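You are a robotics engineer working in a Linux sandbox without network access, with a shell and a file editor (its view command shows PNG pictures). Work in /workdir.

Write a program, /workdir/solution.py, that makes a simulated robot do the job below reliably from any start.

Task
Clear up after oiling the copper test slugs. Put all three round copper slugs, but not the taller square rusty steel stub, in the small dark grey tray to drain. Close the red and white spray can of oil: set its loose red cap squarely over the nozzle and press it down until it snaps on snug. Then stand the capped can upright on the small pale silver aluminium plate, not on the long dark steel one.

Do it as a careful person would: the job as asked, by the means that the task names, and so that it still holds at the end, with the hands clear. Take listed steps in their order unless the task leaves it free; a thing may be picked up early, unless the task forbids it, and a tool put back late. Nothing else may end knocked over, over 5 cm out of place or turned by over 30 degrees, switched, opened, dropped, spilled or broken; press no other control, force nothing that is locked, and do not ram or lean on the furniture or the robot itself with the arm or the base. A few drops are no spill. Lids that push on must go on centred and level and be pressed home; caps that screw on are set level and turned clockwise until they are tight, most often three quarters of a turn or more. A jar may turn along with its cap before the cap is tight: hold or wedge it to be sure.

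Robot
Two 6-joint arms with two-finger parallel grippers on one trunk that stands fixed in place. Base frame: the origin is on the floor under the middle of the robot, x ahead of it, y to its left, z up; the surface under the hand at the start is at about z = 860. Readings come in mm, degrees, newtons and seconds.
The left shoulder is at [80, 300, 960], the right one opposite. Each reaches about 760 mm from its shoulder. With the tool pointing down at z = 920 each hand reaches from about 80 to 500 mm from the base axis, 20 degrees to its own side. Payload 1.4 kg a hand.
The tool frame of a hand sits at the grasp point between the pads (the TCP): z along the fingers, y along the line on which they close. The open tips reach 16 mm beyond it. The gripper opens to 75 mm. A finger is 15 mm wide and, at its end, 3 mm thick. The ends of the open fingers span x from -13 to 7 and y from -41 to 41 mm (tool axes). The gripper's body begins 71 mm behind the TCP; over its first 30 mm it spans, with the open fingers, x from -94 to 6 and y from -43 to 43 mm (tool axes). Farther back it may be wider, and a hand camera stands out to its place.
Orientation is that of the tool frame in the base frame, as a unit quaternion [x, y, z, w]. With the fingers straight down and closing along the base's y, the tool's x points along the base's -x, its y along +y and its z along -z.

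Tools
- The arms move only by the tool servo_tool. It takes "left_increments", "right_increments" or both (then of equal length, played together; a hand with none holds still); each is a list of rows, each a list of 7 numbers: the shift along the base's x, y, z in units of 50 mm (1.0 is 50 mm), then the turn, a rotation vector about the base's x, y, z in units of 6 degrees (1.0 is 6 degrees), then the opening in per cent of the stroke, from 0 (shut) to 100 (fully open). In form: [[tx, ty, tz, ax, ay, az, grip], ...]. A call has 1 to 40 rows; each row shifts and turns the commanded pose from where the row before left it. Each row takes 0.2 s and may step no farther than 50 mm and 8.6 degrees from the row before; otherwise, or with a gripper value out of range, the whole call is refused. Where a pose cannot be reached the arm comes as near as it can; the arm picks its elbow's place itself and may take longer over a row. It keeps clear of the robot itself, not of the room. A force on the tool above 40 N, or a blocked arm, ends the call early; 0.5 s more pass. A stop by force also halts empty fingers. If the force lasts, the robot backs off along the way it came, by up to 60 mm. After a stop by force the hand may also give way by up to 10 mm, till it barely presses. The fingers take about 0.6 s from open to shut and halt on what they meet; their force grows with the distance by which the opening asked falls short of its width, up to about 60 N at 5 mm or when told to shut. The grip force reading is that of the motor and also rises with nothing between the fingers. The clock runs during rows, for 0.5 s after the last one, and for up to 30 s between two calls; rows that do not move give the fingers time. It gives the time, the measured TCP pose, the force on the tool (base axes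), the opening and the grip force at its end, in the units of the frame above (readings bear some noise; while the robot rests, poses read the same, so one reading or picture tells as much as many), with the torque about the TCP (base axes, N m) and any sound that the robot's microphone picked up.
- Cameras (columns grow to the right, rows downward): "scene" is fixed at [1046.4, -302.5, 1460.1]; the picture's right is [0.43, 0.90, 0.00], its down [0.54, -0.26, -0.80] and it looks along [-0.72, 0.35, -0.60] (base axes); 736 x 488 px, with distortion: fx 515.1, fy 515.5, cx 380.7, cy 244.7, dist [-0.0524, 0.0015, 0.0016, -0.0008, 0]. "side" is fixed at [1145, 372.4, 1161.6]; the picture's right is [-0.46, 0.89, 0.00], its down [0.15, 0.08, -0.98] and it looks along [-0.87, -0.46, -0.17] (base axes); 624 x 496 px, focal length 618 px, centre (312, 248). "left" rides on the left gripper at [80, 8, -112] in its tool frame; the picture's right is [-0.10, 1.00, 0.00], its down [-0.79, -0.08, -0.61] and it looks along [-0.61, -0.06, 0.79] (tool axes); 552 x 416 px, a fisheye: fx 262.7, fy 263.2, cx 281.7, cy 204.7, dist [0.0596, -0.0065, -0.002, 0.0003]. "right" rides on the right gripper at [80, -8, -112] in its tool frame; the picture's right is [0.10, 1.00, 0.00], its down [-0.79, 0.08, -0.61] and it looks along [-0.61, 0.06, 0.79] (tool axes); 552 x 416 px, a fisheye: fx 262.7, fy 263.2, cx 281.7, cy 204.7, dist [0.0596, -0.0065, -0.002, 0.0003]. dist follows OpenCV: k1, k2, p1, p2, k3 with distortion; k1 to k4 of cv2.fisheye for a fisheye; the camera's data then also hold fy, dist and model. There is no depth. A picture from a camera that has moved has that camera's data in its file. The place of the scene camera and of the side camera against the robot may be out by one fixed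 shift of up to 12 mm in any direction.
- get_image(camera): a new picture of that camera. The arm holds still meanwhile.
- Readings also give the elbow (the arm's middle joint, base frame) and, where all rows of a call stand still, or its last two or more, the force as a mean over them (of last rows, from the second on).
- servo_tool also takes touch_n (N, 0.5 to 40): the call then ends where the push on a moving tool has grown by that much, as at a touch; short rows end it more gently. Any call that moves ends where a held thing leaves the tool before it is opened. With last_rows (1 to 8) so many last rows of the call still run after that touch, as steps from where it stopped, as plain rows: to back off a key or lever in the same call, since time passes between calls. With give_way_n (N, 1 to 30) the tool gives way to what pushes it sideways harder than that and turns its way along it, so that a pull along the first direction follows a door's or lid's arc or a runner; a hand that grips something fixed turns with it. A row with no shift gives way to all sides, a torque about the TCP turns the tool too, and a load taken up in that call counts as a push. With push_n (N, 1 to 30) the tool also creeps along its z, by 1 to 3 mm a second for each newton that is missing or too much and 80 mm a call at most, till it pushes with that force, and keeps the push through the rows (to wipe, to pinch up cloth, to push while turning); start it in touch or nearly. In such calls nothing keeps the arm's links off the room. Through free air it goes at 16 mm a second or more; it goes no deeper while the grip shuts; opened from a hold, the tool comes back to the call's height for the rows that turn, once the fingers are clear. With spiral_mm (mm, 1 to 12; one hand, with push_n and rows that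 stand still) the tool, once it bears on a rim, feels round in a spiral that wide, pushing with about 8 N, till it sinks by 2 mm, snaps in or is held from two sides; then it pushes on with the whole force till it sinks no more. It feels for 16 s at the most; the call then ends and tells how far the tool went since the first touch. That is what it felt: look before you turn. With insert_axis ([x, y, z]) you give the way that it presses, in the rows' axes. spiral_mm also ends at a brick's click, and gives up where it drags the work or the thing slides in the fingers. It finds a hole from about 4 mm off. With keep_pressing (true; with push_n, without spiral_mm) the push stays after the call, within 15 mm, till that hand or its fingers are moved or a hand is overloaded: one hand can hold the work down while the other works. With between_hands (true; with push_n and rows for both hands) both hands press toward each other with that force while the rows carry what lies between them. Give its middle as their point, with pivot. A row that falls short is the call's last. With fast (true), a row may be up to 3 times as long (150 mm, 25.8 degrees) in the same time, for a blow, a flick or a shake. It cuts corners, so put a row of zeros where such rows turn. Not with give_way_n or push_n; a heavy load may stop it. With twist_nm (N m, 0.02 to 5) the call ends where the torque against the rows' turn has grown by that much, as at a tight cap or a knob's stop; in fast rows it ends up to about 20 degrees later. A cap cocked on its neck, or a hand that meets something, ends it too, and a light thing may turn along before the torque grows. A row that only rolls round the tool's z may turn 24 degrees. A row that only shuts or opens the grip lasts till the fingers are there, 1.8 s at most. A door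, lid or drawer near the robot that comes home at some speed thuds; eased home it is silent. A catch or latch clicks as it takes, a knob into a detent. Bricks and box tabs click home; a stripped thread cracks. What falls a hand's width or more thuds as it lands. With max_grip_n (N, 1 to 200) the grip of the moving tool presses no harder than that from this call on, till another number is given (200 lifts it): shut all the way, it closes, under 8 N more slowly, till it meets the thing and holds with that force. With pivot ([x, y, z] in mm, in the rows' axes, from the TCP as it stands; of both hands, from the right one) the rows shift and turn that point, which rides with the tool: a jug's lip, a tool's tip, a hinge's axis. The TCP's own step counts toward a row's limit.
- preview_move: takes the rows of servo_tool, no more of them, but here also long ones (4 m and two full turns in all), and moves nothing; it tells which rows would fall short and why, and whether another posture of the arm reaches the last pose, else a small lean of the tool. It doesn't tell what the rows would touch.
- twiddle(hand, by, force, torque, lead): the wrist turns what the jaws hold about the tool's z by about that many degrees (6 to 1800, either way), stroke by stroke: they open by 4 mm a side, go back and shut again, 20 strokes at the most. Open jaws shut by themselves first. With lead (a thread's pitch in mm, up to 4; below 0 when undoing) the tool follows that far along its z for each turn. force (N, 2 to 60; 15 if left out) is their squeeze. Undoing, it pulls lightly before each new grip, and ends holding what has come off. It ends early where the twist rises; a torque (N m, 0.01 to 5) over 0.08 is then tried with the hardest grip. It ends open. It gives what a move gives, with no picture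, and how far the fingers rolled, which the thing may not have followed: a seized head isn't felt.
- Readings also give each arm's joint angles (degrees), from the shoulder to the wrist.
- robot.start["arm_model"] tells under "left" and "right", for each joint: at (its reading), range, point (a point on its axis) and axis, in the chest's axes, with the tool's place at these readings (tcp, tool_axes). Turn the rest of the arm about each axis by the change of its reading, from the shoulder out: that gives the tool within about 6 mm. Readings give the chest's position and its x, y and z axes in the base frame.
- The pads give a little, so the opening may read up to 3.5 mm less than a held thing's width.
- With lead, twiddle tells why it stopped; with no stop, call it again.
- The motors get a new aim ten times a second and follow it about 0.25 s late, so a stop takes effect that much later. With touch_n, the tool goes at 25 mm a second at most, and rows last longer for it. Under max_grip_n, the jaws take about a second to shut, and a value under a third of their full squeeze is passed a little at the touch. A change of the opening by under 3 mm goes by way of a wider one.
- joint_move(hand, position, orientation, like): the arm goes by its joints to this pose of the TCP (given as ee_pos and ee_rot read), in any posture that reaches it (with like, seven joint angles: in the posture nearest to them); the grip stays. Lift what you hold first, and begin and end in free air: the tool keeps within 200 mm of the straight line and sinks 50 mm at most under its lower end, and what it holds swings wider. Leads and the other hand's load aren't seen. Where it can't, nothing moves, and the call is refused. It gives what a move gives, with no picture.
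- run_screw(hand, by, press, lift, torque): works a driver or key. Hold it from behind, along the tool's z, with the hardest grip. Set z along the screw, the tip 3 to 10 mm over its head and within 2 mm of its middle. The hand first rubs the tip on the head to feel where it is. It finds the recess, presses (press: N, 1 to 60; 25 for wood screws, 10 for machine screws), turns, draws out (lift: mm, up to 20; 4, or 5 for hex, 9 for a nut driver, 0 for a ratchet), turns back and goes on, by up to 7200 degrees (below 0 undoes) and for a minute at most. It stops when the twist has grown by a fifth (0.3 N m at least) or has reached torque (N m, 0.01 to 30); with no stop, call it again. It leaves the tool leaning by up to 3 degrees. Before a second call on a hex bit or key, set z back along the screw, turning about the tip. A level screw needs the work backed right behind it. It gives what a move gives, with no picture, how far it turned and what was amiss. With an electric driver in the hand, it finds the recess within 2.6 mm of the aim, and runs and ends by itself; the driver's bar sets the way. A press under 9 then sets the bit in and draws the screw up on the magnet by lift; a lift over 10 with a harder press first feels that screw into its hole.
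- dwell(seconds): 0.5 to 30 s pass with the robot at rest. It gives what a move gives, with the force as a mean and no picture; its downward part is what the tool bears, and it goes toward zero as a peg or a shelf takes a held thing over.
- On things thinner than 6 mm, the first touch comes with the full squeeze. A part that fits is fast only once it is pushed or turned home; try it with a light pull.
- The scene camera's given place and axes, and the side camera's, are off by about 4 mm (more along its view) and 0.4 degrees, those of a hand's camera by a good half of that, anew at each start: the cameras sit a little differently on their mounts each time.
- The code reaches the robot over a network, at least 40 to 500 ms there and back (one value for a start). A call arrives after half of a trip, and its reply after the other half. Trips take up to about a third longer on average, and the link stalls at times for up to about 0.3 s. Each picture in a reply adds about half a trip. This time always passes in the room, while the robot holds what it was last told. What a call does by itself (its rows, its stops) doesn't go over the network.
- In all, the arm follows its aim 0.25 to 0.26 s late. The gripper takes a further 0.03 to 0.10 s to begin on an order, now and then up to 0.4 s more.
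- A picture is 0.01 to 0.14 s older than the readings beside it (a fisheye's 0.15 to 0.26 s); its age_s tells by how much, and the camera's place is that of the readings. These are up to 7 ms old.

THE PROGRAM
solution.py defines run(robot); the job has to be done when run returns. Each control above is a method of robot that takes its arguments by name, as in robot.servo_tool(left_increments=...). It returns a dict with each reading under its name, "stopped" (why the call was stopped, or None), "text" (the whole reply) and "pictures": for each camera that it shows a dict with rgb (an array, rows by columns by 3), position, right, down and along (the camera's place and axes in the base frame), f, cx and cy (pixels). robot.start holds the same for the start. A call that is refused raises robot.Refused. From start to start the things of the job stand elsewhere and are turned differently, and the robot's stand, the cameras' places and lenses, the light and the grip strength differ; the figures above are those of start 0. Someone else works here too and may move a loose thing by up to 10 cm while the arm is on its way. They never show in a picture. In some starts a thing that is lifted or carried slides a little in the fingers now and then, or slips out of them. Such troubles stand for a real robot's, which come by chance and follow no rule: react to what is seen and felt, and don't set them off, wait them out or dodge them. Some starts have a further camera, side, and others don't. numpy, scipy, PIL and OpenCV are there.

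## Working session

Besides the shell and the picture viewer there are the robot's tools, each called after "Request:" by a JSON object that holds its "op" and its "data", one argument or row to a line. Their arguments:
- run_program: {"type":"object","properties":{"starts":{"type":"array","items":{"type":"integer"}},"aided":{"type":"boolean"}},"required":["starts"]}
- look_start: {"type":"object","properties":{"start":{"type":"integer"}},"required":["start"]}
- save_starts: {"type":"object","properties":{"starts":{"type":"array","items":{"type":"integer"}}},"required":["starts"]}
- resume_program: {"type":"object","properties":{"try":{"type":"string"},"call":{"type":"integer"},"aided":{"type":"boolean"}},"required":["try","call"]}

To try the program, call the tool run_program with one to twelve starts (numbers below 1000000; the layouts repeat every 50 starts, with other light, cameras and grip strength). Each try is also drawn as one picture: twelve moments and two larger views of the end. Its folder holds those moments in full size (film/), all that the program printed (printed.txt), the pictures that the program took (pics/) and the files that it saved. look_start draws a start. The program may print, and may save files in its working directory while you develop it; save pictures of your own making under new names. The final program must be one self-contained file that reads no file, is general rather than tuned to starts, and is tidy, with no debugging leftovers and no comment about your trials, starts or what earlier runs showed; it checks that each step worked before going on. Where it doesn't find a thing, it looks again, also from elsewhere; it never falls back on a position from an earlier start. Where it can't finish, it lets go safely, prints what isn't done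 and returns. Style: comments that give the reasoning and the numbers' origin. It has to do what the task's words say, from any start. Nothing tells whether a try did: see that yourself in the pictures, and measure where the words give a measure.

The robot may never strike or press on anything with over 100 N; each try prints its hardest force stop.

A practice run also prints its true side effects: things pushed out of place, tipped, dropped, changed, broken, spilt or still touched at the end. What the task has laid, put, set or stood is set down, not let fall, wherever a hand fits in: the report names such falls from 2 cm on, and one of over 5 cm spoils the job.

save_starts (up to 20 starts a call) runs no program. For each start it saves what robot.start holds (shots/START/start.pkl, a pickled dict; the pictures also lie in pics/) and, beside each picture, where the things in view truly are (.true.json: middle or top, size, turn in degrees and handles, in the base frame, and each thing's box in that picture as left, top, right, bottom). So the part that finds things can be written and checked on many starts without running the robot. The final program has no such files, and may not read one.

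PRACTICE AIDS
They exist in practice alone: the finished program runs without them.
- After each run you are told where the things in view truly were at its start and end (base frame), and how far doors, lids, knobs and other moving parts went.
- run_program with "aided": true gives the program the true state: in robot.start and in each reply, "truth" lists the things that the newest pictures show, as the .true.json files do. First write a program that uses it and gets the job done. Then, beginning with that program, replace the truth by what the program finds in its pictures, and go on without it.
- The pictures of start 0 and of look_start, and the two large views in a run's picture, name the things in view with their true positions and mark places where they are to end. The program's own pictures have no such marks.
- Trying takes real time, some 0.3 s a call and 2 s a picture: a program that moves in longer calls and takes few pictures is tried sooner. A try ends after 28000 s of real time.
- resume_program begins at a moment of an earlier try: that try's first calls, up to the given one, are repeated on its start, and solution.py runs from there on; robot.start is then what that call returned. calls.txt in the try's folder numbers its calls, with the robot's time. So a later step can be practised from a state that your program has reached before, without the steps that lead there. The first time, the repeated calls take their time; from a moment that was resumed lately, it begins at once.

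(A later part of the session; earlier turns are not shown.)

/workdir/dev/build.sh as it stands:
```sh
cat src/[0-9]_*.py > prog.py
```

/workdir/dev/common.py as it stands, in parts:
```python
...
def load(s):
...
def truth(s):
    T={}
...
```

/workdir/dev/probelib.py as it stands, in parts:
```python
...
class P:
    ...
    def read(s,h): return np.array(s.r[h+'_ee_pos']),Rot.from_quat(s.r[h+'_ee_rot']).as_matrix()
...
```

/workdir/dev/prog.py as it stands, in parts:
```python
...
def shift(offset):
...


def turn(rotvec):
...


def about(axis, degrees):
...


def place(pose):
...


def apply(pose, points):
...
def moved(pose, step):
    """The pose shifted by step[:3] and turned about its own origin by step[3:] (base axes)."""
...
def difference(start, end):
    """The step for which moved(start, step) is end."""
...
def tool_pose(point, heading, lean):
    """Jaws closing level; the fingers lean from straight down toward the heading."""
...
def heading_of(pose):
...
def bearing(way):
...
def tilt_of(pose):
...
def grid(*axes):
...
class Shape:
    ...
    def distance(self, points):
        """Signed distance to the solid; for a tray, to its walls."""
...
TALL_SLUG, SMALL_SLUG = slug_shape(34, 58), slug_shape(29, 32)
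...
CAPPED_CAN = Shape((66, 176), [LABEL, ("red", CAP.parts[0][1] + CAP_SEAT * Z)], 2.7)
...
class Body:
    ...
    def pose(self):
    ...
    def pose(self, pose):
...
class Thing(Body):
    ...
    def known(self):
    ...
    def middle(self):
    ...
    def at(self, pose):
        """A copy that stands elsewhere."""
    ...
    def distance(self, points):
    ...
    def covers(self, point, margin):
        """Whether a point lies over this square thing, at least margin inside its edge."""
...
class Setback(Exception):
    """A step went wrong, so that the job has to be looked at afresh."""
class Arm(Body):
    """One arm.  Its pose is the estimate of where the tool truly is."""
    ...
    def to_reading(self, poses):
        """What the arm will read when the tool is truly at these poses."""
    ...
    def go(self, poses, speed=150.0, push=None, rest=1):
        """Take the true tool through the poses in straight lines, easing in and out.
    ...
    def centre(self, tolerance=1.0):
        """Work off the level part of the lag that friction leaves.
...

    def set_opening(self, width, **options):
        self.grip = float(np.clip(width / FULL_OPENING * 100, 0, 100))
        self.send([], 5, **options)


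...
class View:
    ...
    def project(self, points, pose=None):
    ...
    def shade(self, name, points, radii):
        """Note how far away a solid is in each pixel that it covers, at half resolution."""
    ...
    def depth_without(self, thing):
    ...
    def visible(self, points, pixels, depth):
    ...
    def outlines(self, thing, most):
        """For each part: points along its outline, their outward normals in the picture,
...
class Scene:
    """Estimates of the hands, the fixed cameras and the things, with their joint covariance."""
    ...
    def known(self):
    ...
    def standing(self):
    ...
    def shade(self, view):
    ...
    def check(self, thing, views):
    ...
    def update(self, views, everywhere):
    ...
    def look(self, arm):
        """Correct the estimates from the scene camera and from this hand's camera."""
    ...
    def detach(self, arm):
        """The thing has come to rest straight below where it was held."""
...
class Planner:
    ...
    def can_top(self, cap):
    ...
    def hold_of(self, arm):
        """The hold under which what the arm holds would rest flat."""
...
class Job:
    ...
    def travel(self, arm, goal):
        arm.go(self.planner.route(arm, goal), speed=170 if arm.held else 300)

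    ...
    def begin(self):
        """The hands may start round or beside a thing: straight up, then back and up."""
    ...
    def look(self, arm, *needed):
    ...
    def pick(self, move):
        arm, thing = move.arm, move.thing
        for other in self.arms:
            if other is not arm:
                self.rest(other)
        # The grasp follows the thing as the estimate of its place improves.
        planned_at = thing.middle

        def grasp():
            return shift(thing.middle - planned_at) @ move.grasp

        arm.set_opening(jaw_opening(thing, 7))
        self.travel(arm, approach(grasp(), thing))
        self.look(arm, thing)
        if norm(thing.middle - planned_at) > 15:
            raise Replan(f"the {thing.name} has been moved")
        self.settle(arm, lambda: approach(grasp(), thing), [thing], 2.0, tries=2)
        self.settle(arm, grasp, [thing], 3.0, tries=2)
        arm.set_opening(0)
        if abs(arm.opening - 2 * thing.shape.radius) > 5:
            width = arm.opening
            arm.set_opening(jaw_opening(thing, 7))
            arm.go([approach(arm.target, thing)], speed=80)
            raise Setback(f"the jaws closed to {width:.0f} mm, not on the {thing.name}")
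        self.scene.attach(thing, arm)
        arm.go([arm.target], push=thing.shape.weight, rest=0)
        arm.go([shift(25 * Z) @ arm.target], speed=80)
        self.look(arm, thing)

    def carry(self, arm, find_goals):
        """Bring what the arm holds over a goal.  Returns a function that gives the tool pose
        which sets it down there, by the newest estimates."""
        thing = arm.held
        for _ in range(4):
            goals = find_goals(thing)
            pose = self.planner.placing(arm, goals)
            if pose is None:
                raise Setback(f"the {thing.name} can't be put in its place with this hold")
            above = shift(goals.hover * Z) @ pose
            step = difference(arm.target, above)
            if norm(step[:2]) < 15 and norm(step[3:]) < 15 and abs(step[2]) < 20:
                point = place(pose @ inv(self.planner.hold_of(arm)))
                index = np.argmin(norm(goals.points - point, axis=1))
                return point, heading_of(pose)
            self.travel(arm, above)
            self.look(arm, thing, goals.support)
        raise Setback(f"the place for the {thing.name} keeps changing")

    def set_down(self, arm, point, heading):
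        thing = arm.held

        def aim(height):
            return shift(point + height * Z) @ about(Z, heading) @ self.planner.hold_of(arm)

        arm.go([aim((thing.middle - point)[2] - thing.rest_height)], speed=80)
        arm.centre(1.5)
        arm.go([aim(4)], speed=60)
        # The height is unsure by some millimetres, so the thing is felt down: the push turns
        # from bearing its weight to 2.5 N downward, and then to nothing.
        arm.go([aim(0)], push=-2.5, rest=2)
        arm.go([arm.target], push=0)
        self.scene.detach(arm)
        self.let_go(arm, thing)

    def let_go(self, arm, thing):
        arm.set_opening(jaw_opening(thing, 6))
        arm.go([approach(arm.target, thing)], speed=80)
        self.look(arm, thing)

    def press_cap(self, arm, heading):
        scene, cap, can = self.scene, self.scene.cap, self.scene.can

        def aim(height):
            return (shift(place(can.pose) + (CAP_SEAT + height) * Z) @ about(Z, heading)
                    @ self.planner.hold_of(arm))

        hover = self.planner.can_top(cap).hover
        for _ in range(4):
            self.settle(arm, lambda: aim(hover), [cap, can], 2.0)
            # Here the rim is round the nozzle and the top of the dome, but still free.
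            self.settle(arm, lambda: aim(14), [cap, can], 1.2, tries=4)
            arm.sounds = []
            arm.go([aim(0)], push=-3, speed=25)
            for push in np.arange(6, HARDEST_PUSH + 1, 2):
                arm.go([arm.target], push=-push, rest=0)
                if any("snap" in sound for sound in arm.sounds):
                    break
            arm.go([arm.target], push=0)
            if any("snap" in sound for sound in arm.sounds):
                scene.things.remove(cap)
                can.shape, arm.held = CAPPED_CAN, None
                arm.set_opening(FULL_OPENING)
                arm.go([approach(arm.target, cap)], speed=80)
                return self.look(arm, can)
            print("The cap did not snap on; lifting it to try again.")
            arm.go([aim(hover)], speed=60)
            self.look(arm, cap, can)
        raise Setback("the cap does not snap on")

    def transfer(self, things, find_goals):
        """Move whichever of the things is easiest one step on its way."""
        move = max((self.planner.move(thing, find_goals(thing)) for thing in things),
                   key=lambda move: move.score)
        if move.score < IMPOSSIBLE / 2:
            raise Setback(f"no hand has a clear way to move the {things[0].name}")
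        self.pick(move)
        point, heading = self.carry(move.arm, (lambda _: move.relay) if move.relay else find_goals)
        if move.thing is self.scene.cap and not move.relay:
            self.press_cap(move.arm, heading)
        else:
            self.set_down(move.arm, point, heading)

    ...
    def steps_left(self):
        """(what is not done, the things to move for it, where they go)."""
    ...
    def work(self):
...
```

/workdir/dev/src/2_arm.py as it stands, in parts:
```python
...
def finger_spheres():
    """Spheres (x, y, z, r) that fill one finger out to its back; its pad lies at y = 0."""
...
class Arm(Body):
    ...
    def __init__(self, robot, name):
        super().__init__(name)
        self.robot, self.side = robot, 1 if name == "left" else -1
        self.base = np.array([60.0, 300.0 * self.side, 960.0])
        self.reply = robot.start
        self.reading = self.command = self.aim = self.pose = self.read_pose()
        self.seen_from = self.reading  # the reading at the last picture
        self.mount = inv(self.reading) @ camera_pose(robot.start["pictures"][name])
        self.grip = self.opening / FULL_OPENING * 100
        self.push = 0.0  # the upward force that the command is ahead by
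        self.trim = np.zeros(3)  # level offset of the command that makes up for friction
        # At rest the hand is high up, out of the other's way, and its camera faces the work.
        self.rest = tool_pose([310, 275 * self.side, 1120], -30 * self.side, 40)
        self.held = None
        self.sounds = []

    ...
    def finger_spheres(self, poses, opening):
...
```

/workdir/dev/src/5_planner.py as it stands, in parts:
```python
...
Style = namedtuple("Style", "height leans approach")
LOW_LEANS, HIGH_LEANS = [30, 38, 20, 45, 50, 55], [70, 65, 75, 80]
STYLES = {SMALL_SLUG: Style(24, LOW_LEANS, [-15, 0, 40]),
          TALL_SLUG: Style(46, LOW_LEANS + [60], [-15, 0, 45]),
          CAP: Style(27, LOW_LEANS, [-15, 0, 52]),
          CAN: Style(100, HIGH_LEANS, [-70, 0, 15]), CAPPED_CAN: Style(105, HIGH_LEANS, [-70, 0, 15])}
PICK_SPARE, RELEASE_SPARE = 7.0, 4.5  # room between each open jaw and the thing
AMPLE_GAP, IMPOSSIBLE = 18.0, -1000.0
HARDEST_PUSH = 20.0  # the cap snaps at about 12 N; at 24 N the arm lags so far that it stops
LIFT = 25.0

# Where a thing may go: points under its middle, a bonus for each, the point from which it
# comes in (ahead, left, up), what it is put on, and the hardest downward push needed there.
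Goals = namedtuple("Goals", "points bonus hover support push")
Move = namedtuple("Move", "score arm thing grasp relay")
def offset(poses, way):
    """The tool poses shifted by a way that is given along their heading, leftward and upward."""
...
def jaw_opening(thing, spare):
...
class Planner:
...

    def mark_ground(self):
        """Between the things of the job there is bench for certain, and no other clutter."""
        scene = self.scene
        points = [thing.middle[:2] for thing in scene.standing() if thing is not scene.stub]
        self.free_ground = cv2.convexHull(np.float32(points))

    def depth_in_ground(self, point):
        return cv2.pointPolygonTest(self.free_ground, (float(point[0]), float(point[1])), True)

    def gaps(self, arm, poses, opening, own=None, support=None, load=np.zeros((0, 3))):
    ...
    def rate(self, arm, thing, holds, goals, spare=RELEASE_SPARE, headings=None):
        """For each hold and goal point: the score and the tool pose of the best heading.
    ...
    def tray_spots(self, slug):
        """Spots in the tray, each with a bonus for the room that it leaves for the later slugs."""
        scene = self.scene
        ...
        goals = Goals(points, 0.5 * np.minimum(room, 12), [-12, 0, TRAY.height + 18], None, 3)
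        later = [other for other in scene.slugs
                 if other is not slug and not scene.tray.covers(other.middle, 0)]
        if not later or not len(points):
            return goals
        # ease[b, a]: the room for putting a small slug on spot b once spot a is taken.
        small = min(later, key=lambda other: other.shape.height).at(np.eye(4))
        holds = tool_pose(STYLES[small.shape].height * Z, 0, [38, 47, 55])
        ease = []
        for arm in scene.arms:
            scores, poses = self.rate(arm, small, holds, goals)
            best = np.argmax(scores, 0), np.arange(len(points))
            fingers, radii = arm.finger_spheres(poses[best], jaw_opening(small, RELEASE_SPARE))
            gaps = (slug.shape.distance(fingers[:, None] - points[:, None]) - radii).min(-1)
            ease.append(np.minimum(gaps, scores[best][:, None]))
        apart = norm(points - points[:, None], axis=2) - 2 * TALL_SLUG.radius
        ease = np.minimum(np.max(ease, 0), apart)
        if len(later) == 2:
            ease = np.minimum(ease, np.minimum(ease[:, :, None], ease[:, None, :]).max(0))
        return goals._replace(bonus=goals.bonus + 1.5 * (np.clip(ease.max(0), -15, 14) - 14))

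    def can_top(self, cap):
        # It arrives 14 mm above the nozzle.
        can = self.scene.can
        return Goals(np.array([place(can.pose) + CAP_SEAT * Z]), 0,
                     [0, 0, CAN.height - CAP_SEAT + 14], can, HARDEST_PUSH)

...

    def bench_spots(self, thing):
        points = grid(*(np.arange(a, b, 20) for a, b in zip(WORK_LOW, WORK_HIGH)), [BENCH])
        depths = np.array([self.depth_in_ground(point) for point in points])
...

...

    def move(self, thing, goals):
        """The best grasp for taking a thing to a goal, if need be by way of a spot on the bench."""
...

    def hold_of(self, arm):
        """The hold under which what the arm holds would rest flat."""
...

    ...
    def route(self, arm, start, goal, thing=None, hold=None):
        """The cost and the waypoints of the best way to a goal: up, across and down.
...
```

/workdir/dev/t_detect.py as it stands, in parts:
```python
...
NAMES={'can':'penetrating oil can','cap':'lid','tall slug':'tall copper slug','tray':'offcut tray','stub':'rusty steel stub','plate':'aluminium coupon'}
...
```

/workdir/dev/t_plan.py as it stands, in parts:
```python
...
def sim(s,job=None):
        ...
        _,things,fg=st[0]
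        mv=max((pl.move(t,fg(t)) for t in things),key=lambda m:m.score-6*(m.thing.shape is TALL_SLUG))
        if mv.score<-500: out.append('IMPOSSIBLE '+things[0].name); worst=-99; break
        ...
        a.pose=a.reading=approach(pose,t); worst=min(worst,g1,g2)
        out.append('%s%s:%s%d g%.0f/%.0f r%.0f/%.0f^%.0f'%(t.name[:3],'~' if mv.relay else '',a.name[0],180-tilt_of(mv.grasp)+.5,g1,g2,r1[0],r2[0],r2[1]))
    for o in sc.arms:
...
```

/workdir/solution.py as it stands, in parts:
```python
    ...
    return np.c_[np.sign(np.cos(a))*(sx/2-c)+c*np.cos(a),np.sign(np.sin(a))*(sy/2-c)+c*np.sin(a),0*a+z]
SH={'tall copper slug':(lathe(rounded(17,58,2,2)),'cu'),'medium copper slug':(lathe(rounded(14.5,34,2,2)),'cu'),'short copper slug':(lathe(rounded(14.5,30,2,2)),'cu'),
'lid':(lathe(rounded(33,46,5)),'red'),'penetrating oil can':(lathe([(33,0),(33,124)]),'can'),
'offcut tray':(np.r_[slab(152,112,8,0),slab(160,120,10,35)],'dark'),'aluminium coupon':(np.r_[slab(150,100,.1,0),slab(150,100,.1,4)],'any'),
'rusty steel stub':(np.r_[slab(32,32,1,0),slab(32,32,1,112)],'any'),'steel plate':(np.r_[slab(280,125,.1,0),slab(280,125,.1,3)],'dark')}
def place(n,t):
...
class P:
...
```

```bash
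cd /workdir/dev; export OMP_NUM_THREADS=1 OPENBLAS_NUM_THREADS=1
python - <<'E'
p='src/5_planner.py'; s=open(p).read()
old=s[s.index('    def mark_ground'):s.index('    def depth_in_ground')]
new='''    def mark_ground(self):
        """Between the things of the job, and before them as far as the nearest one stands,
        there is bench for certain and no other clutter."""
        scene = self.scene
        points = np.array([thing.middle[:2] for thing in scene.standing() if thing is not scene.stub])
        near = [[points[:, 0].min(), y] for y in (points[:, 1].min(), points[:, 1].max())]
        self.free_ground = cv2.convexHull(np.float32([*points, *near]))

'''
s=s.replace(old,new)
old=s[s.index('        later = [other for'):s.index('    def can_top')]
new='''        later = [other for other in scene.slugs
                 if other is not slug and not scene.tray.covers(other.middle, 0)]
        if not later or not len(points):
            return goals
        # The tall slug is held above the others' tops and needs the least room: it comes last.
        eases = [self.ease(other, slug, goals) for other in later[::-1]]
        ease = eases[0]
        if len(later) == 2:
            ease = np.minimum(ease, np.minimum(eases[1][:, :, None], eases[1][:, None, :]).max(0))
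        return goals._replace(bonus=goals.bonus + 1.5 * (np.clip(ease.max(0), -15, 14) - 14))

    def ease(self, slug, earlier, goals):
        """[b, a]: the room for putting a slug on spot b once the earlier one stands on spot a."""
        style, points, eases = STYLES[slug.shape], goals.points, []
        for arm in self.scene.arms:
            scores, poses = self.rate(arm, slug, tool_pose(style.height * Z, 0, style.leans[1::2]), goals)
            best = np.argmax(scores, 0), np.arange(len(points))
            fingers, radii = arm.finger_spheres(poses[best], jaw_opening(slug, RELEASE_SPARE))
            gaps = (earlier.shape.distance(fingers[:, None] - points[:, None]) - radii).min(-1)
            eases.append(np.minimum(gaps, scores[best][:, None]))
        # A slug is set down to within about 5 mm, which is counted double here.
        apart = norm(points - points[:, None], axis=2) - slug.shape.radius - earlier.shape.radius
        return np.minimum(np.max(eases, 0), 2 * apart - 4)

'''
s=s.replace(old,new)
s=s.replace("TALL_SLUG: Style(46, LOW_LEANS + [60], [-15, 0, 45])","TALL_SLUG: Style(46, [38, 30, 45, 52, 22, 60], [-15, 0, 45])")
old=s[s.index('    def move(self'):s.index('    def hold_of')]
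new='''    def direct_move(self, thing, goals, arms=None):
        """The best grasp with which one hand takes a thing to one of the goals."""
        style, best = STYLES[thing.shape], Move(IMPOSSIBLE, None, thing, None, None)
        height, headings = style.height, None
        if thing.lying:  # the jaws go across its axis
            height, headings = 22, bearing(thing.pose[:3, 2]) + np.array([0, 180])
        holds = tool_pose(height * Z, 0, style.leans)
        here = Goals(thing.middle - thing.rest_height * Z, 0, LIFT * Z, None, 0)
        for arm in arms or self.scene.arms:
            picks, grasps = self.rate(arm, thing, holds, here, PICK_SPARE, headings)
            usable = picks[:, 0] > IMPOSSIBLE
            if not usable.any() or not len(goals.points):
                continue
            places, poses = self.rate(arm, thing, holds[usable], goals)
            # The tightest place counts most; the sum breaks ties.
            scores = (np.minimum(picks[usable], places) + 0.3 * (picks[usable] + places)
                      - 0.6 * np.flatnonzero(usable)[:, None] + goals.bonus)
            for hold in np.argsort(-scores.max(1))[:3]:
                point = np.argmax(scores[hold])
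                if scores[hold, point] > max(best.score, IMPOSSIBLE / 2):
                    grasp, end = grasps[usable][hold, 0], offset(poses[hold, point], goals.hover)
                    cost = self.route(arm, shift(LIFT * Z) @ grasp, end, thing, inv(grasp) @ thing.pose)[0]
                    score = scores[hold, point] - min(cost / 60, 100)
                    best = max(best, Move(score, arm, thing, grasp, None), key=lambda move: move.score)
        return best

    def by_way_of_bench(self, thing, onward):
        """The best move of a thing to a spot on the bench; onward() rates what can follow then."""
        best, spots, start = Move(IMPOSSIBLE, None, thing, None, None), self.bench_spots(thing, 45), thing.pose
        for point, bonus in zip(spots.points, spots.bonus):
            goal = spots._replace(points=point[None], bonus=0)
            thing.pose = shift((point - thing.middle) * [1, 1, 0]) @ start
            score = onward() + bonus
            thing.pose = start
            if score > max(best.score, IMPOSSIBLE / 2):
                move = self.direct_move(thing, goal)
                if min(move.score + bonus, score) > best.score:
                    best = move._replace(score=min(move.score + bonus, score), relay=goal)
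        return best._replace(score=best.score - DETOUR_COST)

    def next_move(self, things, find_goals):
        """Move the easiest of the things.  If none is easy, see whether it helps to hand one
        over to the other arm by way of the bench, or to take the can out of the way."""
        def best(moves):
            return max(moves, key=lambda move: move.score - 4 * (move.thing.shape is TALL_SLUG))

        goals = {thing: find_goals(thing) for thing in things}
        move = best(self.direct_move(thing, goals[thing]) for thing in things)
        if move.score < EASY:
            move = best([move] + [self.by_way_of_bench(thing, lambda: self.direct_move(thing, goals[thing]).score)
                                  for thing in things])
        return move

'''
s=s.replace(old,new)
s=s.replace("def bench_spots(self, thing):\n        points = grid(*(np.arange(a, b, 20)","def bench_spots(self, thing, spacing=20):\n        points = grid(*(np.arange(a, b, spacing)")
s=s.replace("LIFT = 25.0\n","LIFT = 25.0\nEASY, DETOUR_COST = 10.0, 12.0\n")
open(p,'w').write(s)
p='t_plan.py'; s=open(p).read()
s=s.replace("mv=max((pl.move(t,fg(t)) for t in things),key=lambda m:m.score-6*(m.thing.shape is TALL_SLUG))","mv=pl.next_move(things,fg)")
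s=s.replace("'%s%s:%s%d g","'%s%s:%s%d s%.0f g").replace("180-tilt_of(mv.grasp)+.5,","180-tilt_of(mv.grasp)+.5,mv.score,")
open(p,'w').write(s)
E
sh build.sh; python t_plan.py "[1,4,11,13,16,17,18,24,28,30,35,39]" 99
```

```text
1 12 sec:l50 s22 g17/14 r19/17^30 | fir:r45 s21 g15/12 r19/14^30 | tal:l60 s21 g13/14 r21/14^30 | cap~:l30 s10 g42/36 r18/39^0 | cap:r38 s20 g29/45 r18/14^160 | can:r70 s29 g45/45 r18/21^0 11s
4 -99 tal:r60 s-37 g13/11 r21/7^160 | IMPOSSIBLE first small slug 12s
11 4 fir:r50 s9 g17/11 r19/17^30 | sec:r50 s12 g17/4 r19/9^30 | tal:l60 s14 g13/9 r21/16^30 | cap~:l38 s11 g45/21 r18/18^0 | cap:r30 s20 g31/45 r18/14^160 | can:r70 s29 g45/45 r18/21^0 10s
13 3 sec:r45 s6 g18/5 r19/3^120 | fir:r50 s12 g14/11 r3/14^140 | tal~:l52 s8 g33/34 r20/28^0 | tal:r60 s17 g14/13 r21/12^30 | cap~:l38 s11 g45/45 r18/45^0 | cap:r38 s20 g29/45 r18/14^160 | can:r70 s29 g45/45 r18/21^0 43s
16 -4 tal:l52 s1 g22/16 r20/17^30 | sec:l55 s-15 g2/2 r20/4^30 | fir:l55 s-0 g2/1 r16/-4^40 | cap~:l30 s8 g45/38 r18/42^0 | cap:r38 s20 g31/45 r18/14^160 | can:r70 s29 g45/45 r18/21^0 9s
17 1 fir:r38 s20 g42/16 r18/18^120 | tal:l45 s18 g27/17 r20/16^30 | sec:l50 s6 g15/1 r19/11^60 | cap:l45 s19 g33/44 r17/14^160 | can:r70 s28 g45/45 r24/21^0 15s
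18 12 sec:l50 s17 g15/12 r19/12^30 | fir:l50 s23 g15/12 r19/16^30 | tal:l52 s25 g22/17 r20/14^30 | cap:l50 s18 g18/41 r19/14^160 | can:r70 s29 g45/45 r24/21^0 3s
24 2 tal:l45 s16 g31/18 r20/14^30 | sec:l50 s-5 g15/4 r19/16^30 | fir:r55 s6 g4/4 r20/2^30 | cap~:l38 s11 g45/22 r18/15^0 | cap:r38 s20 g45/45 r18/14^160 | can:r70 s29 g45/45 r18/21^0 17s
28 3 sec:r38 s24 g25/17 r18/16^120 | tal:r38 s20 g40/16 r11/20^80 | fir:r38 s10 g10/9 r18/3^100 | cap:l50 s18 g18/41 r19/14^160 | can:r70 s28 g45/45 r24/21^0 16s
30 2 fir:r50 s11 g17/16 r18/14^30 | sec:r55 s-3 g4/2 r12/14^30 | tal:l52 s15 g33/8 r20/15^30 | cap~:l30 s11 g42/45 r18/36^0 | cap:r38 s20 g25/45 r18/14^160 | can:r70 s29 g45/45 r18/21^0 19s
35 8 fir:r38 s29 g34/19 r18/17^30 | tal:r52 s26 g20/18 r17/15^30 | sec:r38 s19 g45/15 r18/15^160 | cap:r50 s18 g20/41 r8/14^160 | can:r70 s28 g45/45 r19/21^0 7s
39 4 sec:r30 s32 g18/20 r18/15^30 | tal:r45 s23 g45/13 r19/14^30 | fir:l55 s8 g4/6 r20/14^30 | cap:r38 s20 g39/45 r18/14^160 | can:r70 s29 g45/45 r18/21^0 7s
[-99.  -4.   1.   2.   2.   3.   3.   4.   4.   8.  12.  12.] 5.333333333333333 14.133442282676697
```

```bash
cd /workdir/dev; export OMP_NUM_THREADS=1 OPENBLAS_NUM_THREADS=1
python - <<'E'
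p='src/6_job.py'; s=open(p).read()
s=s.replace('''        arm.go(self.planner.route(arm, goal), speed=170 if arm.held else 300)''','''        waypoints = self.planner.route(arm, arm.target, goal, arm.held, arm.held and arm.held.local)[1]
        arm.go(waypoints, speed=170 if arm.held else 300)''')
s=s.replace("jaw_opening(thing, 7)","jaw_opening(thing, PICK_SPARE)").replace("jaw_opening(thing, 6)","jaw_opening(thing, RELEASE_SPARE)").replace("shift(25 * Z) @ arm.target","shift(LIFT * Z) @ arm.target")
old=s[s.index('    def carry'):s.index('    def let_go')]
new='''    def carry(self, arm, find_goals):
        """Bring what the arm holds over a goal; returns the goal point and the hand's heading."""
        thing = arm.held
        for _ in range(4):
            goals = find_goals(thing)
            placing = self.planner.placing(arm, goals)
            if placing is None:
                raise Setback(f"the {thing.name} can't be put in its place with this hold")
            point, pose = placing
            step = difference(arm.target, offset(pose, goals.hover))
            if norm(step[:3]) < 20 and norm(step[3:]) < 12:
                return point, heading_of(pose), goals.hover
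            self.travel(arm, offset(pose, goals.hover))
            self.look(arm, thing, goals.support)
        raise Setback(f"the place for the {thing.name} keeps changing")

    def set_down(self, arm, point, heading, hover):
        thing = arm.held

        def aim(way):
            return offset(shift(point) @ about(Z, heading) @ self.planner.hold_of(arm), way)

        arm.go([aim(hover)], speed=80)
        arm.go([aim([0, 0, min(hover[2], 35)]), aim(12 * Z)], speed=60)
        arm.centre(1.5)
        # The height is unsure by some millimetres, so the thing is felt down: the push turns
        # from bearing its weight to 2.5 N downward, and then to nothing.
        arm.go([aim(0 * Z)], speed=40)
        arm.go([arm.target], push=-2.5, rest=2)
        arm.go([arm.target], push=0)
        self.scene.detach(arm)
        self.let_go(arm, thing)

'''
s=s.replace(old,new)
s=s.replace("self.planner.can_top(cap).hover\n","self.planner.can_top(cap).hover[2]\n")
old=s[s.index('        move = max((self.planner.move'):s.index('        if move.score <')]
s=s.replace(old,"        move = self.planner.next_move(things, find_goals)\n")
s=s.replace("point, heading = self.carry(move.arm","point, heading, hover = self.carry(move.arm").replace("self.set_down(move.arm, point, heading)","self.set_down(move.arm, point, heading, hover)")
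open(p,'w').write(s)
E
cat > hooks.py <<'E'


# ================= development hooks (not part of the final program)
import pickle, time, sys, traceback
np.set_printoptions(precision=1, suppress=True, linewidth=200)
_N={'can':'penetrating oil can','cap':'lid','tall slug':'tall copper slug','tray':'offcut tray','stub':'rusty steel stub','plate':'aluminium coupon'}
_T={}; _LOG=open('log.txt','w'); _K=[0]; _CALLS=[]; _CLOCK=[0]
def _log(*a): print(*a,file=_LOG,flush=True)
class _Spy:
    def __init__(s,r): s.r=r; s.start=r.start; s.Refused=r.Refused; s.note(r.start)
    def note(s,g):
        for t in g.get('truth',[]) or []: _T[t['name']]=t
        _CLOCK[0]=g.get('clock',_CLOCK[0]); return g
    def get_image(s,camera): g=s.note(s.r.get_image(camera=camera)); _CALLS.append(('image',camera,g)); return g
    def servo_tool(s,**k): g=s.note(s.r.servo_tool(**k)); _CALLS.append(('servo',k,g)); return g
def _err(t):
    ns=[_N[t.name]] if t.name in _N else ['medium copper slug','short copper slug']
    es=[t.middle-[0,0,7*(t.shape is CAPPED_CAN)]-_T[n]['centre'] for n in ns if n in _T]
    return min(es,key=norm) if es else np.zeros(3)
def _overlay(view,sc):
    im=view.rgb.copy()
    for t in sc.known():
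        dp=view.depth_without(t)
        for o in view.outlines(t,60):
            uv=view.project(o.points)
            for p,v in zip(uv,view.visible(o.points,uv,dp)): cv2.circle(im,tuple(np.round(p.clip(-999,9999)*16).astype(int).tolist()),11,(0,255,0) if v else (0,0,255),-1,cv2.LINE_AA,4)
    return im
_upd=Scene.update
def _update(sc,views,everywhere):
    t0=time.process_time(); before={t:t.middle for t in sc.known()}; _upd(sc,views,everywhere); _K[0]+=1
    E={t:_err(t) for t in sc.known()}; mid=np.median([e for e in E.values()],0)*[1,1,0] if E else 0
    for v in views: sc.shade(v)
    _log('  L%d c%d t%.0f'%(_K[0],len(_CALLS),_CLOCK[0]),' '.join('%s%s:%.2f%s%s'%(t.name[:3],'?'*t.doubted+'*'*bool(t.holder),sc.check(t,views)[0],str((E[t]-mid).round(0).astype(int).tolist()).replace(' ','') if norm(E[t]-mid)>2.5 else '','>>%.0f'%norm(t.middle-before[t]) if t in before and norm(t.middle-before[t])>6 else '') for t in sc.known()),'%.1fs'%(time.process_time()-t0))
    for v in views:
        if v.body in sc.arms and not everywhere:
            a=v.body; _log('      at',place(a.pose),'lag',difference(a.target,a.pose),'err',difference(a.reading,a.pose),('held %s tilt %.1f'%(apply(inv(a.pose),a.held.middle[None])[0],tilt_of(a.held.pose))) if a.held else '')
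    ims=[_overlay(v,sc) for v in views]; h=max(i.shape[0] for i in ims)
    cv2.imwrite('L%03d.jpg'%_K[0],np.hstack([np.pad(i,((0,h-i.shape[0]),(0,0),(0,0))) for i in ims])[...,::-1])
Scene.update=_update
def _wrap(cls,name,fmt):
    f=getattr(cls,name)
    def g(*a,**k):
        t0=time.process_time(); r=f(*a,**k); _log(name,fmt(r,*a,**k),'%.1fs'%(time.process_time()-t0)); return r
    setattr(cls,name,g)
_wrap(Planner,'next_move',lambda m,*a:'%s %s score %.0f lean %.0f head %.0f relay %s'%(m.thing.name,m.arm.name,m.score,180-tilt_of(m.grasp),heading_of(m.grasp),m.relay and m.relay.points) if m.arm else 'NONE')
_wrap(Arm,'set_opening',lambda r,a,w,**k:'%s %.0f -> %.1f force %.0f'%(a.name,w,a.opening,a.reply[a.name+'_finger_force']))
_note=Arm.note
def _n(a,reply):
    _note(a,reply)
    if reply.get('heard') or reply['stopped']: _log('  !! c%d'%len(_CALLS),reply.get('heard'),reply['stopped'],'push %.1f'%a.push,'opening',a.opening)
Arm.note=_n
_print=print
def print(*a,**k):
    _print(*a,**k)
    if 'file' not in k: _print('PRINT',*a,file=_LOG,flush=True)
_run=run
def run(robot):
    spy=_Spy(robot)
    try: _run(spy)
    except Exception: _log(traceback.format_exc()); raise
    finally:
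        _log('END t%.0f'%_CLOCK[0],{n:(t['centre'],t.get('tilt')) for n,t in _T.items() if 'slug' in n or n in _N.values()})
        pickle.dump((robot.start,_CALLS),open('calls.pkl','wb'))
E
cat > build.sh <<'E'
cd /workdir/dev; cat src/[0-9]_*.py > prog.py
if [ "$1" = dev ]; then cat prog.py hooks.py > ../solution.py; fi
if [ "$1" = final ]; then cp prog.py ../solution.py; fi
E
sh build.sh dev; python -c "import ast;ast.parse(open('../solution.py').read())"; df -h /workdir | tail -1
```

```text
/dev/vda        252G  2.0G   80G   3% /
```

Request:
{"op": "run_program", "data": {
  "starts": [0,2],
  "aided": true
}}

```text
start 0: the program crashed; ended at 0 s after 1 calls; force stops 0; side effects: none; picture: runs/008_start0/film.png
truly, at the start (base frame, mm): tall copper slug middle [388.0, 195.0, 889.0], turned -179.0 degrees; offcut tray middle [579.0, 117.0, 877.0], turned -102.0 degrees; medium copper slug middle [468.0, 180.0, 877.0], turned 175.0 degrees; short copper slug middle [467.0, 91.0, 875.0], turned -137.0 degrees; lid middle [440.0, 302.0, 883.0], turned -90.0 degrees; penetrating oil can middle [393.0, -111.0, 941.0], turned -84.0 degrees; aluminium coupon middle [555.0, -160.0, 862.0], turned -128.0 degrees; tool chest key middle [349.0, -240.0, 765.0], turned to 0.0 degrees (shut 0.0, open 90.0); rusty steel stub middle [546.0, 299.0, 916.0], turned -80.0 degrees; top tool chest drawer middle [524.0, -240.0, 691.0], slid to 0.0 (shut 0.0, open 380.0); second tool chest drawer middle [524.0, -240.0, 616.0], slid to 0.0 (shut 0.0, open 380.0); right-hand leather work glove middle [731.0, 148.0, 872.0]; third tool chest drawer middle [515.0, -240.0, 518.0], slid to 0.0 (shut 0.0, open 380.0); steel plate middle [811.0, -205.0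, 861.0], turned -27.0 degrees
truly, at the end (base frame, mm): tall copper slug middle [388.0, 195.0, 889.0], turned -179.0 degrees; offcut tray middle [579.0, 117.0, 877.0], turned -102.0 degrees; medium copper slug middle [468.0, 180.0, 877.0], turned 175.0 degrees; short copper slug middle [467.0, 91.0, 875.0], turned -137.0 degrees; lid middle [440.0, 302.0, 883.0], turned -90.0 degrees; penetrating oil can middle [393.0, -111.0, 941.0], turned -84.0 degrees; aluminium coupon middle [555.0, -160.0, 862.0], turned -128.0 degrees; tool chest key middle [349.0, -240.0, 765.0], turned to 0.0 degrees (shut 0.0, open 90.0); rusty steel stub middle [546.0, 299.0, 916.0], turned -80.0 degrees; top tool chest drawer middle [524.0, -240.0, 691.0], slid to 0.0 (shut 0.0, open 380.0); second tool chest drawer middle [524.0, -240.0, 616.0], slid to 0.0 (shut 0.0, open 380.0); right-hand leather work glove middle [731.0, 148.0, 872.0]; third tool chest drawer middle [515.0, -240.0, 518.0], slid to 0.0 (shut 0.0, open 380.0); steel plate middle [811.0, -205.0, 861.0], turned -27.0 degrees
truly, parts that move: tool chest key turns from 0 (shut) to 90 (open) degrees: 0 at the start, 0 to 0 on the way, 0 at the end; top tool chest drawer slides from 0 (shut) to 380 (open) mm: 0 at the start, 0 to 0 on the way, 0 at the end; second tool chest drawer slides from 0 (shut) to 380 (open) mm: 0 at the start, 0 to 0 on the way, 0 at the end; third tool chest drawer slides from 0 (shut) to 380 (open) mm: 0 at the start, 0 to 0 on the way, 0 at the end
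Traceback (most recent call last):
  File "solution.py", line 1522, in run
    try: _run(spy)
         ~~~~^^^^^
  File "solution.py", line 1460, in run
    job.begin()
    ~~~~~~~~~^^
  File "solution.py", line 1256, in begin
    arm.go([raised], speed=120)
    ~~~~~~^^^^^^^^^^^^^^^^^^^^^
  File "solution.py", line 423, in go
    self.send(commands, rest)
    ~~~~~~~~~^^^^^^^^^^^^^^^^
  File "solution.py", line 395, in send
    self.note(self.robot.servo_tool(**{self.name + "_increments": part}, **options))
              ~~~~~~~~~~~~~~~~~~~~~^^^^^^^^^^^^^^^^^^^^^^^^^^^^^^^^^^^^^^^^^^^^^^^^
  File "solution.py", line 1478, in servo_tool
    def servo_tool(s,**k): g=s.note(s.r.servo_tool(**k)); _CALLS.append(('servo',k,g)); return g
                                    ~~~~~~~~~~~~~~^^^^^
Refused: 100.13333333333333 is not a number from 0 to 100

start 2: the program crashed; ended at 6 s after 3 calls; force stops 0; side effects: none; picture: runs/008_start2/film.png
truly, at the start (base frame, mm): tall copper slug middle [413.0, 37.0, 889.0], turned -53.0 degrees; offcut tray middle [574.0, -92.0, 877.0], turned 85.0 degrees; medium copper slug middle [425.0, -69.0, 877.0], turned 115.0 degrees; short copper slug middle [430.0, -19.0, 875.0], turned 4.0 degrees; lid middle [440.0, 134.0, 883.0], turned -90.0 degrees; penetrating oil can middle [402.0, -171.0, 941.0], turned -164.0 degrees; aluminium coupon middle [511.0, -351.0, 862.0], turned 5.0 degrees; tool chest key middle [349.0, -290.0, 765.0], turned to 0.0 degrees (shut 0.0, open 90.0); rusty steel stub middle [546.0, 132.0, 916.0], turned -80.0 degrees; top tool chest drawer middle [524.0, -290.0, 691.0], slid to 0.0 (shut 0.0, open 380.0); second tool chest drawer middle [524.0, -290.0, 616.0], slid to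 0.0 (shut 0.0, open 380.0); sanding drum middle [773.0, -205.0, 895.0], turned -8.0 degrees; right-hand leather work glove middle [731.0, 98.0, 872.0]; third tool chest drawer middle [515.0, -290.0, 518.0], slid to 0.0 (shut 0.0, open 380.0); steel plate middle [811.0, -372.0, 861.0], turned -27.0 degrees
truly, at the end (base frame, mm): tall copper slug middle [413.0, 37.0, 889.0], turned -53.0 degrees; offcut tray middle [574.0, -92.0, 877.0], turned 85.0 degrees; medium copper slug middle [425.0, -69.0, 877.0], turned 115.0 degrees; short copper slug middle [430.0, -19.0, 875.0], turned 4.0 degrees; lid middle [440.0, 134.0, 883.0], turned -90.0 degrees; penetrating oil can middle [402.0, -171.0, 941.0], turned -164.0 degrees; aluminium coupon middle [511.0, -351.0, 862.0], turned 5.0 degrees; tool chest key middle [349.0, -290.0, 765.0], turned to 0.0 degrees (shut 0.0, open 90.0); top tool chest drawer middle [524.0, -290.0, 691.0], slid to 0.0 (shut 0.0, open 380.0); second tool chest drawer middle [524.0, -290.0, 616.0], slid to 0.0 (shut 0.0, open 380.0); rusty steel stub middle [546.0, 132.0, 916.0], turned -80.0 degrees; sanding drum middle [773.0, -205.0, 895.0], turned -8.0 degrees; third tool chest drawer middle [515.0, -290.0, 518.0], slid to 0.0 (shut 0.0, open 380.0); steel plate middle [811.0, -372.0, 861.0], turned -27.0 degrees
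truly, parts that move: tool chest key turns from 0 (shut) to 90 (open) degrees: 0 at the start, 0 to 0 on the way, 0 at the end; top tool chest drawer slides from 0 (shut) to 380 (open) mm: 0 at the start, 0 to 0 on the way, 0 at the end; second tool chest drawer slides from 0 (shut) to 380 (open) mm: 0 at the start, 0 to 0 on the way, 0 at the end; third tool chest drawer slides from 0 (shut) to 380 (open) mm: 0 at the start, 0 to 0 on the way, 0 at the end
Traceback (most recent call last):
  File "solution.py", line 1522, in run
    try: _run(spy)
         ~~~~^^^^^
  File "solution.py", line 1460, in run
    job.begin()
    ~~~~~~~~~^^
  File "solution.py", line 1256, in begin
    arm.go([raised], speed=120)
    ~~~~~~^^^^^^^^^^^^^^^^^^^^^
  File "solution.py", line 423, in go
    self.send(commands, rest)
    ~~~~~~~~~^^^^^^^^^^^^^^^^
  File "solution.py", line 395, in send
    self.note(self.robot.servo_tool(**{self.name + "_increments": part}, **options))
              ~~~~~~~~~~~~~~~~~~~~~^^^^^^^^^^^^^^^^^^^^^^^^^^^^^^^^^^^^^^^^^^^^^^^^
  File "solution.py", line 1478, in servo_tool
    def servo_tool(s,**k): g=s.note(s.r.servo_tool(**k)); _CALLS.append(('servo',k,g)); return g
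                                    ~~~~~~~~~~~~~~^^^^^
Refused: 100.13333333333333 is not a number from 0 to 100
```

```bash
cd /workdir/dev; sed -i 's|self.grip = self.opening / FULL_OPENING \* 100|self.grip = min(self.opening / FULL_OPENING * 100, 100.0)|' src/2_arm.py; wc -l src/*; sh build.sh dev; grep -n "def " prog.py | awk '{print $3}' | sort | uniq -d
```

```text
  237 src/1_geometry.py
  210 src/2_arm.py
  216 src/3_view.py
  300 src/4_scene.py
  264 src/5_planner.py
  236 src/6_job.py
 1463 total

__init__(self,
distance(self,
known(self):
likeness(self,
look(self,
pose(self):
shade(self,
survey(self):
```

Request:
{"op": "run_program", "data": {
  "starts": [0],
  "aided": true
}}

```text
start 0: the program crashed; ended at 12 s after 8 calls; force stops 0; side effects: none; picture: runs/009_start0/film.png
truly, at the start (base frame, mm): tall copper slug middle [388.0, 195.0, 889.0], turned -179.0 degrees; offcut tray middle [579.0, 117.0, 877.0], turned -102.0 degrees; medium copper slug middle [468.0, 180.0, 877.0], turned 175.0 degrees; short copper slug middle [467.0, 91.0, 875.0], turned -137.0 degrees; lid middle [440.0, 302.0, 883.0], turned -90.0 degrees; penetrating oil can middle [393.0, -111.0, 941.0], turned -84.0 degrees; aluminium coupon middle [555.0, -160.0, 862.0], turned -128.0 degrees; tool chest key middle [349.0, -240.0, 765.0], turned to 0.0 degrees (shut 0.0, open 90.0); rusty steel stub middle [546.0, 299.0, 916.0], turned -80.0 degrees; top tool chest drawer middle [524.0, -240.0, 691.0], slid to 0.0 (shut 0.0, open 380.0); second tool chest drawer middle [524.0, -240.0, 616.0], slid to 0.0 (shut 0.0, open 380.0); right-hand leather work glove middle [731.0, 148.0, 872.0]; third tool chest drawer middle [515.0, -240.0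, 518.0], slid to 0.0 (shut 0.0, open 380.0); steel plate middle [811.0, -205.0, 861.0], turned -27.0 degrees
truly, at the end (base frame, mm): tall copper slug middle [388.0, 195.0, 889.0], turned -179.0 degrees; offcut tray middle [579.0, 117.0, 877.0], turned -102.0 degrees; medium copper slug middle [468.0, 180.0, 877.0], turned 175.0 degrees; short copper slug middle [467.0, 91.0, 875.0], turned -137.0 degrees; lid middle [440.0, 302.0, 883.0], turned -90.0 degrees; penetrating oil can middle [393.0, -111.0, 941.0], turned -84.0 degrees; aluminium coupon middle [555.0, -160.0, 862.0], turned -128.0 degrees; rusty steel stub middle [546.0, 299.0, 916.0], turned -80.0 degrees; tool chest key middle [349.0, -240.0, 765.0], turned to 0.0 degrees (shut 0.0, open 90.0)
truly, parts that move: tool chest key turns from 0 (shut) to 90 (open) degrees: 0 at the start, 0 to 0 on the way, 0 at the end; top tool chest drawer slides from 0 (shut) to 380 (open) mm: 0 at the start, 0 to 0 on the way, 0 at the end; second tool chest drawer slides from 0 (shut) to 380 (open) mm: 0 at the start, 0 to 0 on the way, 0 at the end; third tool chest drawer slides from 0 (shut) to 380 (open) mm: 0 at the start, 0 to 0 on the way, 0 at the end
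Traceback (most recent call last):
  File "solution.py", line 1522, in run
    try: _run(spy)
         ~~~~^^^^^
  File "solution.py", line 1461, in run
    job.work()
    ~~~~~~~~^^
  File "solution.py", line 1443, in work
    self.survey()
    ~~~~~~~~~~~^^
  File "solution.py", line 1263, in survey
    self.scene.survey()
    ~~~~~~~~~~~~~~~~~^^
  File "solution.py", line 939, in survey
    self.update(views, True)
    ~~~~~~~~~~~^^^^^^^^^^^^^
  File "solution.py", line 1496, in _update
    _log('  L%d c%d t%.0f'%(_K[0],len(_CALLS),_CLOCK[0]),' '.join('%s%s:%.2f%s%s'%(t.name[:3],'?'*t.doubted+'*'*bool(t.holder),sc.check(t,views)[0],str((E[t]-mid).round(0).astype(int).tolist()).replace(' ','') if norm(E[t]-mid)>2.5 else '','>>%.0f'%norm(t.middle-before[t]) if t in before and norm(t.middle-before[t])>6 else '') for t in sc.known()),'%.1fs'%(time.process_time()-t0))
                                                         ~~~~~~~~^^^^^^^^^^^^^^^^^^^^^^^^^^^^^^^^^^^^^^^^^^^^^^^^^^^^^^^^^^^^^^^^^^^^^^^^^^^^^^^^^^^^^^^^^^^^^^^^^^^^^^^^^^^^^^^^^^^^^^^^^^^^^^^^^^^^^^^^^^^^^^^^^^^^^^^^^^^^^^^^^^^^^^^^^^^^^^^^^^^^^^^^^^^^^^^^^^^^^^^^^^^^^^^^^^^^^^^^^^^^^^^^^^^^^^^^^^^^^^^^^^^^^^^^^^^^^^^^^^^^^^^^^^^^^^^^^^^^^^^^^^^^
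  File "solution.py", line 1496, in <genexpr>
    _log('  L%d c%d t%.0f'%(_K[0],len(_CALLS),_CLOCK[0]),' '.join('%s%s:%.2f%s%s'%(t.name[:3],'?'*t.doubted+'*'*bool(t.holder),sc.check(t,views)[0],str((E[t]-mid).round(0).astype(int).tolist()).replace(' ','') if norm(E[t]-mid)>2.5 else '','>>%.0f'%norm(t.middle-before[t]) if t in before and norm(t.middle-before[t])>6 else '') for t in sc.known()),'%.1fs'%(time.process_time()-t0))
                                                                                              ~~~^~~~~~~~~~
TypeError: can't multiply sequence by non-int of type 'numpy.bool'
```

```bash
cd /workdir/dev; export OMP_NUM_THREADS=1 OPENBLAS_NUM_THREADS=1
sed -i "s/'?'\*t.doubted/'?'*bool(t.doubted)/" hooks.py
cat > t_fake.py <<'E'
"""Kinematic stand-in: exercises the job logic, with perception replaced by the truth."""
import sys,time,io,contextlib
from common import *
import prog; from prog import *
from t_detect import NAMES
class Robot:
    class Refused(Exception): pass
    def __init__(s,n):
        s.start=load(n); s.r={k:v for k,v in s.start.items() if k!='pictures'}; T=truth(n); s.calls=0; s.rows=0; s.capped=False
        s.P={h:shift(s.r[h+'_ee_pos'])@turn(Rotation.from_quat(s.r[h+'_ee_rot']).as_rotvec(degrees=True)) for h in('left','right')}
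        s.T={k:shift([*T[v]['centre'][:2],860])@about(Z,T[v].get('yaw') or 0) for k,v in {**NAMES,'first small slug':'medium copper slug','second small slug':'short copper slug'}.items()}
        s.held={}; s.cmd=dict(s.P)
    def servo_tool(s,**k):
        s.calls+=1; s.r=dict(s.r,stopped=None,heard=None)
        for h in s.P:
            rows=k.get(h+'_increments')
            if not rows: continue
            assert len(rows)<=40
            for r in rows:
                r=np.array(r); assert norm(r[:3])<=1 and norm(r[3:6])*6<=8.6 and 0<=r[6]<=100; s.rows+=1
                s.cmd[h]=moved(s.cmd[h],np.r_[r[:3]*50,r[3:6]*6])
            a=next(a for a in s.job.arms if a.name==h); s.P[h]=s.last_aim
            if h in s.held: s.T[s.held[h][0]]=s.P[h]@s.held[h][1]
            w=r[6]*.75
            if h in s.held and w>s.held[h][2]: del s.held[h]
            if w==0 and h not in s.held:
                for t in s.job.scene.things:
                    if t.shape.radius and t.at(s.T[t.name]).distance(place(s.P[h]))<0: s.held[h]=(t.name,inv(s.P[h])@s.T[t.name],2*t.shape.radius)
            if h in s.held:
                w=s.held[h][2]
                if s.held[h][0]=='cap' and s.last_push<-11: s.r['heard']='snap'
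            s.r.update({h+'_ee_pos':place(s.P[h]),h+'_ee_rot':Rotation.from_matrix(s.P[h][:3,:3]).as_quat(),h+'_opening':w})
        return s.r
def go(n):
    rb=Robot(n); job=rb.job=Job(rb); sc=job.scene; t0=time.time(); looks=[0]
    g=Arm.go
    def go_(a,poses,speed=150.,push=None,rest=1):
        rb.last_aim=a.to_reading(np.reshape(poses,(-1,4,4)))[-1]; rb.last_push=a.push if push is None else push; g(a,poses,speed,push,rest)
    def look(*a):
        looks[0]+=1
        for t in sc.things: t.pose=rb.T[t.name]; t.doubted=False
    Arm.go=go_; sc.look=sc.survey=look
    o=Arm.set_opening
    def so(a,w,**k): rb.last_aim=a.reading; o(a,w,**k)
    Arm.set_opening=so
    out=io.StringIO()
    try:
        with contextlib.redirect_stdout(out): job.begin(); job.work()
    finally: Arm.go=g; Arm.set_opening=o
    return n,[x[0] for x in job.steps_left()],rb.calls,'%.0fs robot'%(rb.rows*.2+rb.calls*.5),looks[0],'%.0fs'%(time.time()-t0),out.getvalue()[:300]
if __name__=='__main__':
    from multiprocessing import Pool
    for r in Pool(2).imap(go,eval(sys.argv[1])): print(r)
E
sh build.sh dev; python t_fake.py "[0,1,2,3]"
cat > replay.py <<'E'
"""Replays a recorded try's replies into the current dev build (until the calls differ in kind)."""
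import sys,os,pickle,runpy,glob
d=glob.glob('/workdir/runs/%03d_*'%int(sys.argv[1]))[0]; start,calls=pickle.load(open(d+'/calls.pkl','rb'))
os.makedirs('/tmp/rp',exist_ok=True); os.chdir('/tmp/rp')
class R:
    class Refused(Exception): pass
    def __init__(s): s.start=start; s.i=0
    def nxt(s,kind):
        if s.i>=len(calls) or calls[s.i][0]!=kind: print('diverged at',s.i); sys.exit()
        s.i+=1; return calls[s.i-1][2]
    def get_image(s,camera): return s.nxt('image')
    def servo_tool(s,**k): return s.nxt('servo')
runpy.run_path('/workdir/solution.py')['run'](R())
E
python replay.py 9; cat /tmp/rp/log.txt
```

```text
(0, [], 83, '134s robot', 34, '7s', '')
(1, [], 101, '170s robot', 40, '13s', '')
(2, [], 84, '143s robot', 35, '9s', '')
(3, [], 85, '147s robot', 34, '7s', '')
diverged at 8
  L1 c8 t10 can:0.65 cap:0.81[-1,2,0] tal:0.74 fir:0.79 sec:0.64 tra:0.48 stu:0.62[0,3,0] pla:0.66[2,-2,0] 38.7s
  L2 c8 t10 can:0.65[-1,-2,0] cap:0.81[-1,2,0] tal:0.74 fir:0.79 sec:0.64 tra:0.48 stu:0.62[0,3,0] pla:0.66[2,-3,0] 3.8s
next_move first small slug left score 34 lean 30 head -17 relay None 2.6s
END t10 {'tall copper slug': ([388.0, 195.0, 889.0], 0), 'offcut tray': ([579.0, 117.0, 877.0], 0), 'medium copper slug': ([468.0, 180.0, 877.0], 0), 'short copper slug': ([467.0, 91.0, 875.0], 0), 'lid': ([440.0, 302.0, 883.0], 0), 'penetrating oil can': ([393.0, -111.0, 941.0], 0), 'aluminium coupon': ([555.0, -160.0, 862.0], 0), 'rusty steel stub': ([546.0, 299.0, 916.0], 0)}
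```

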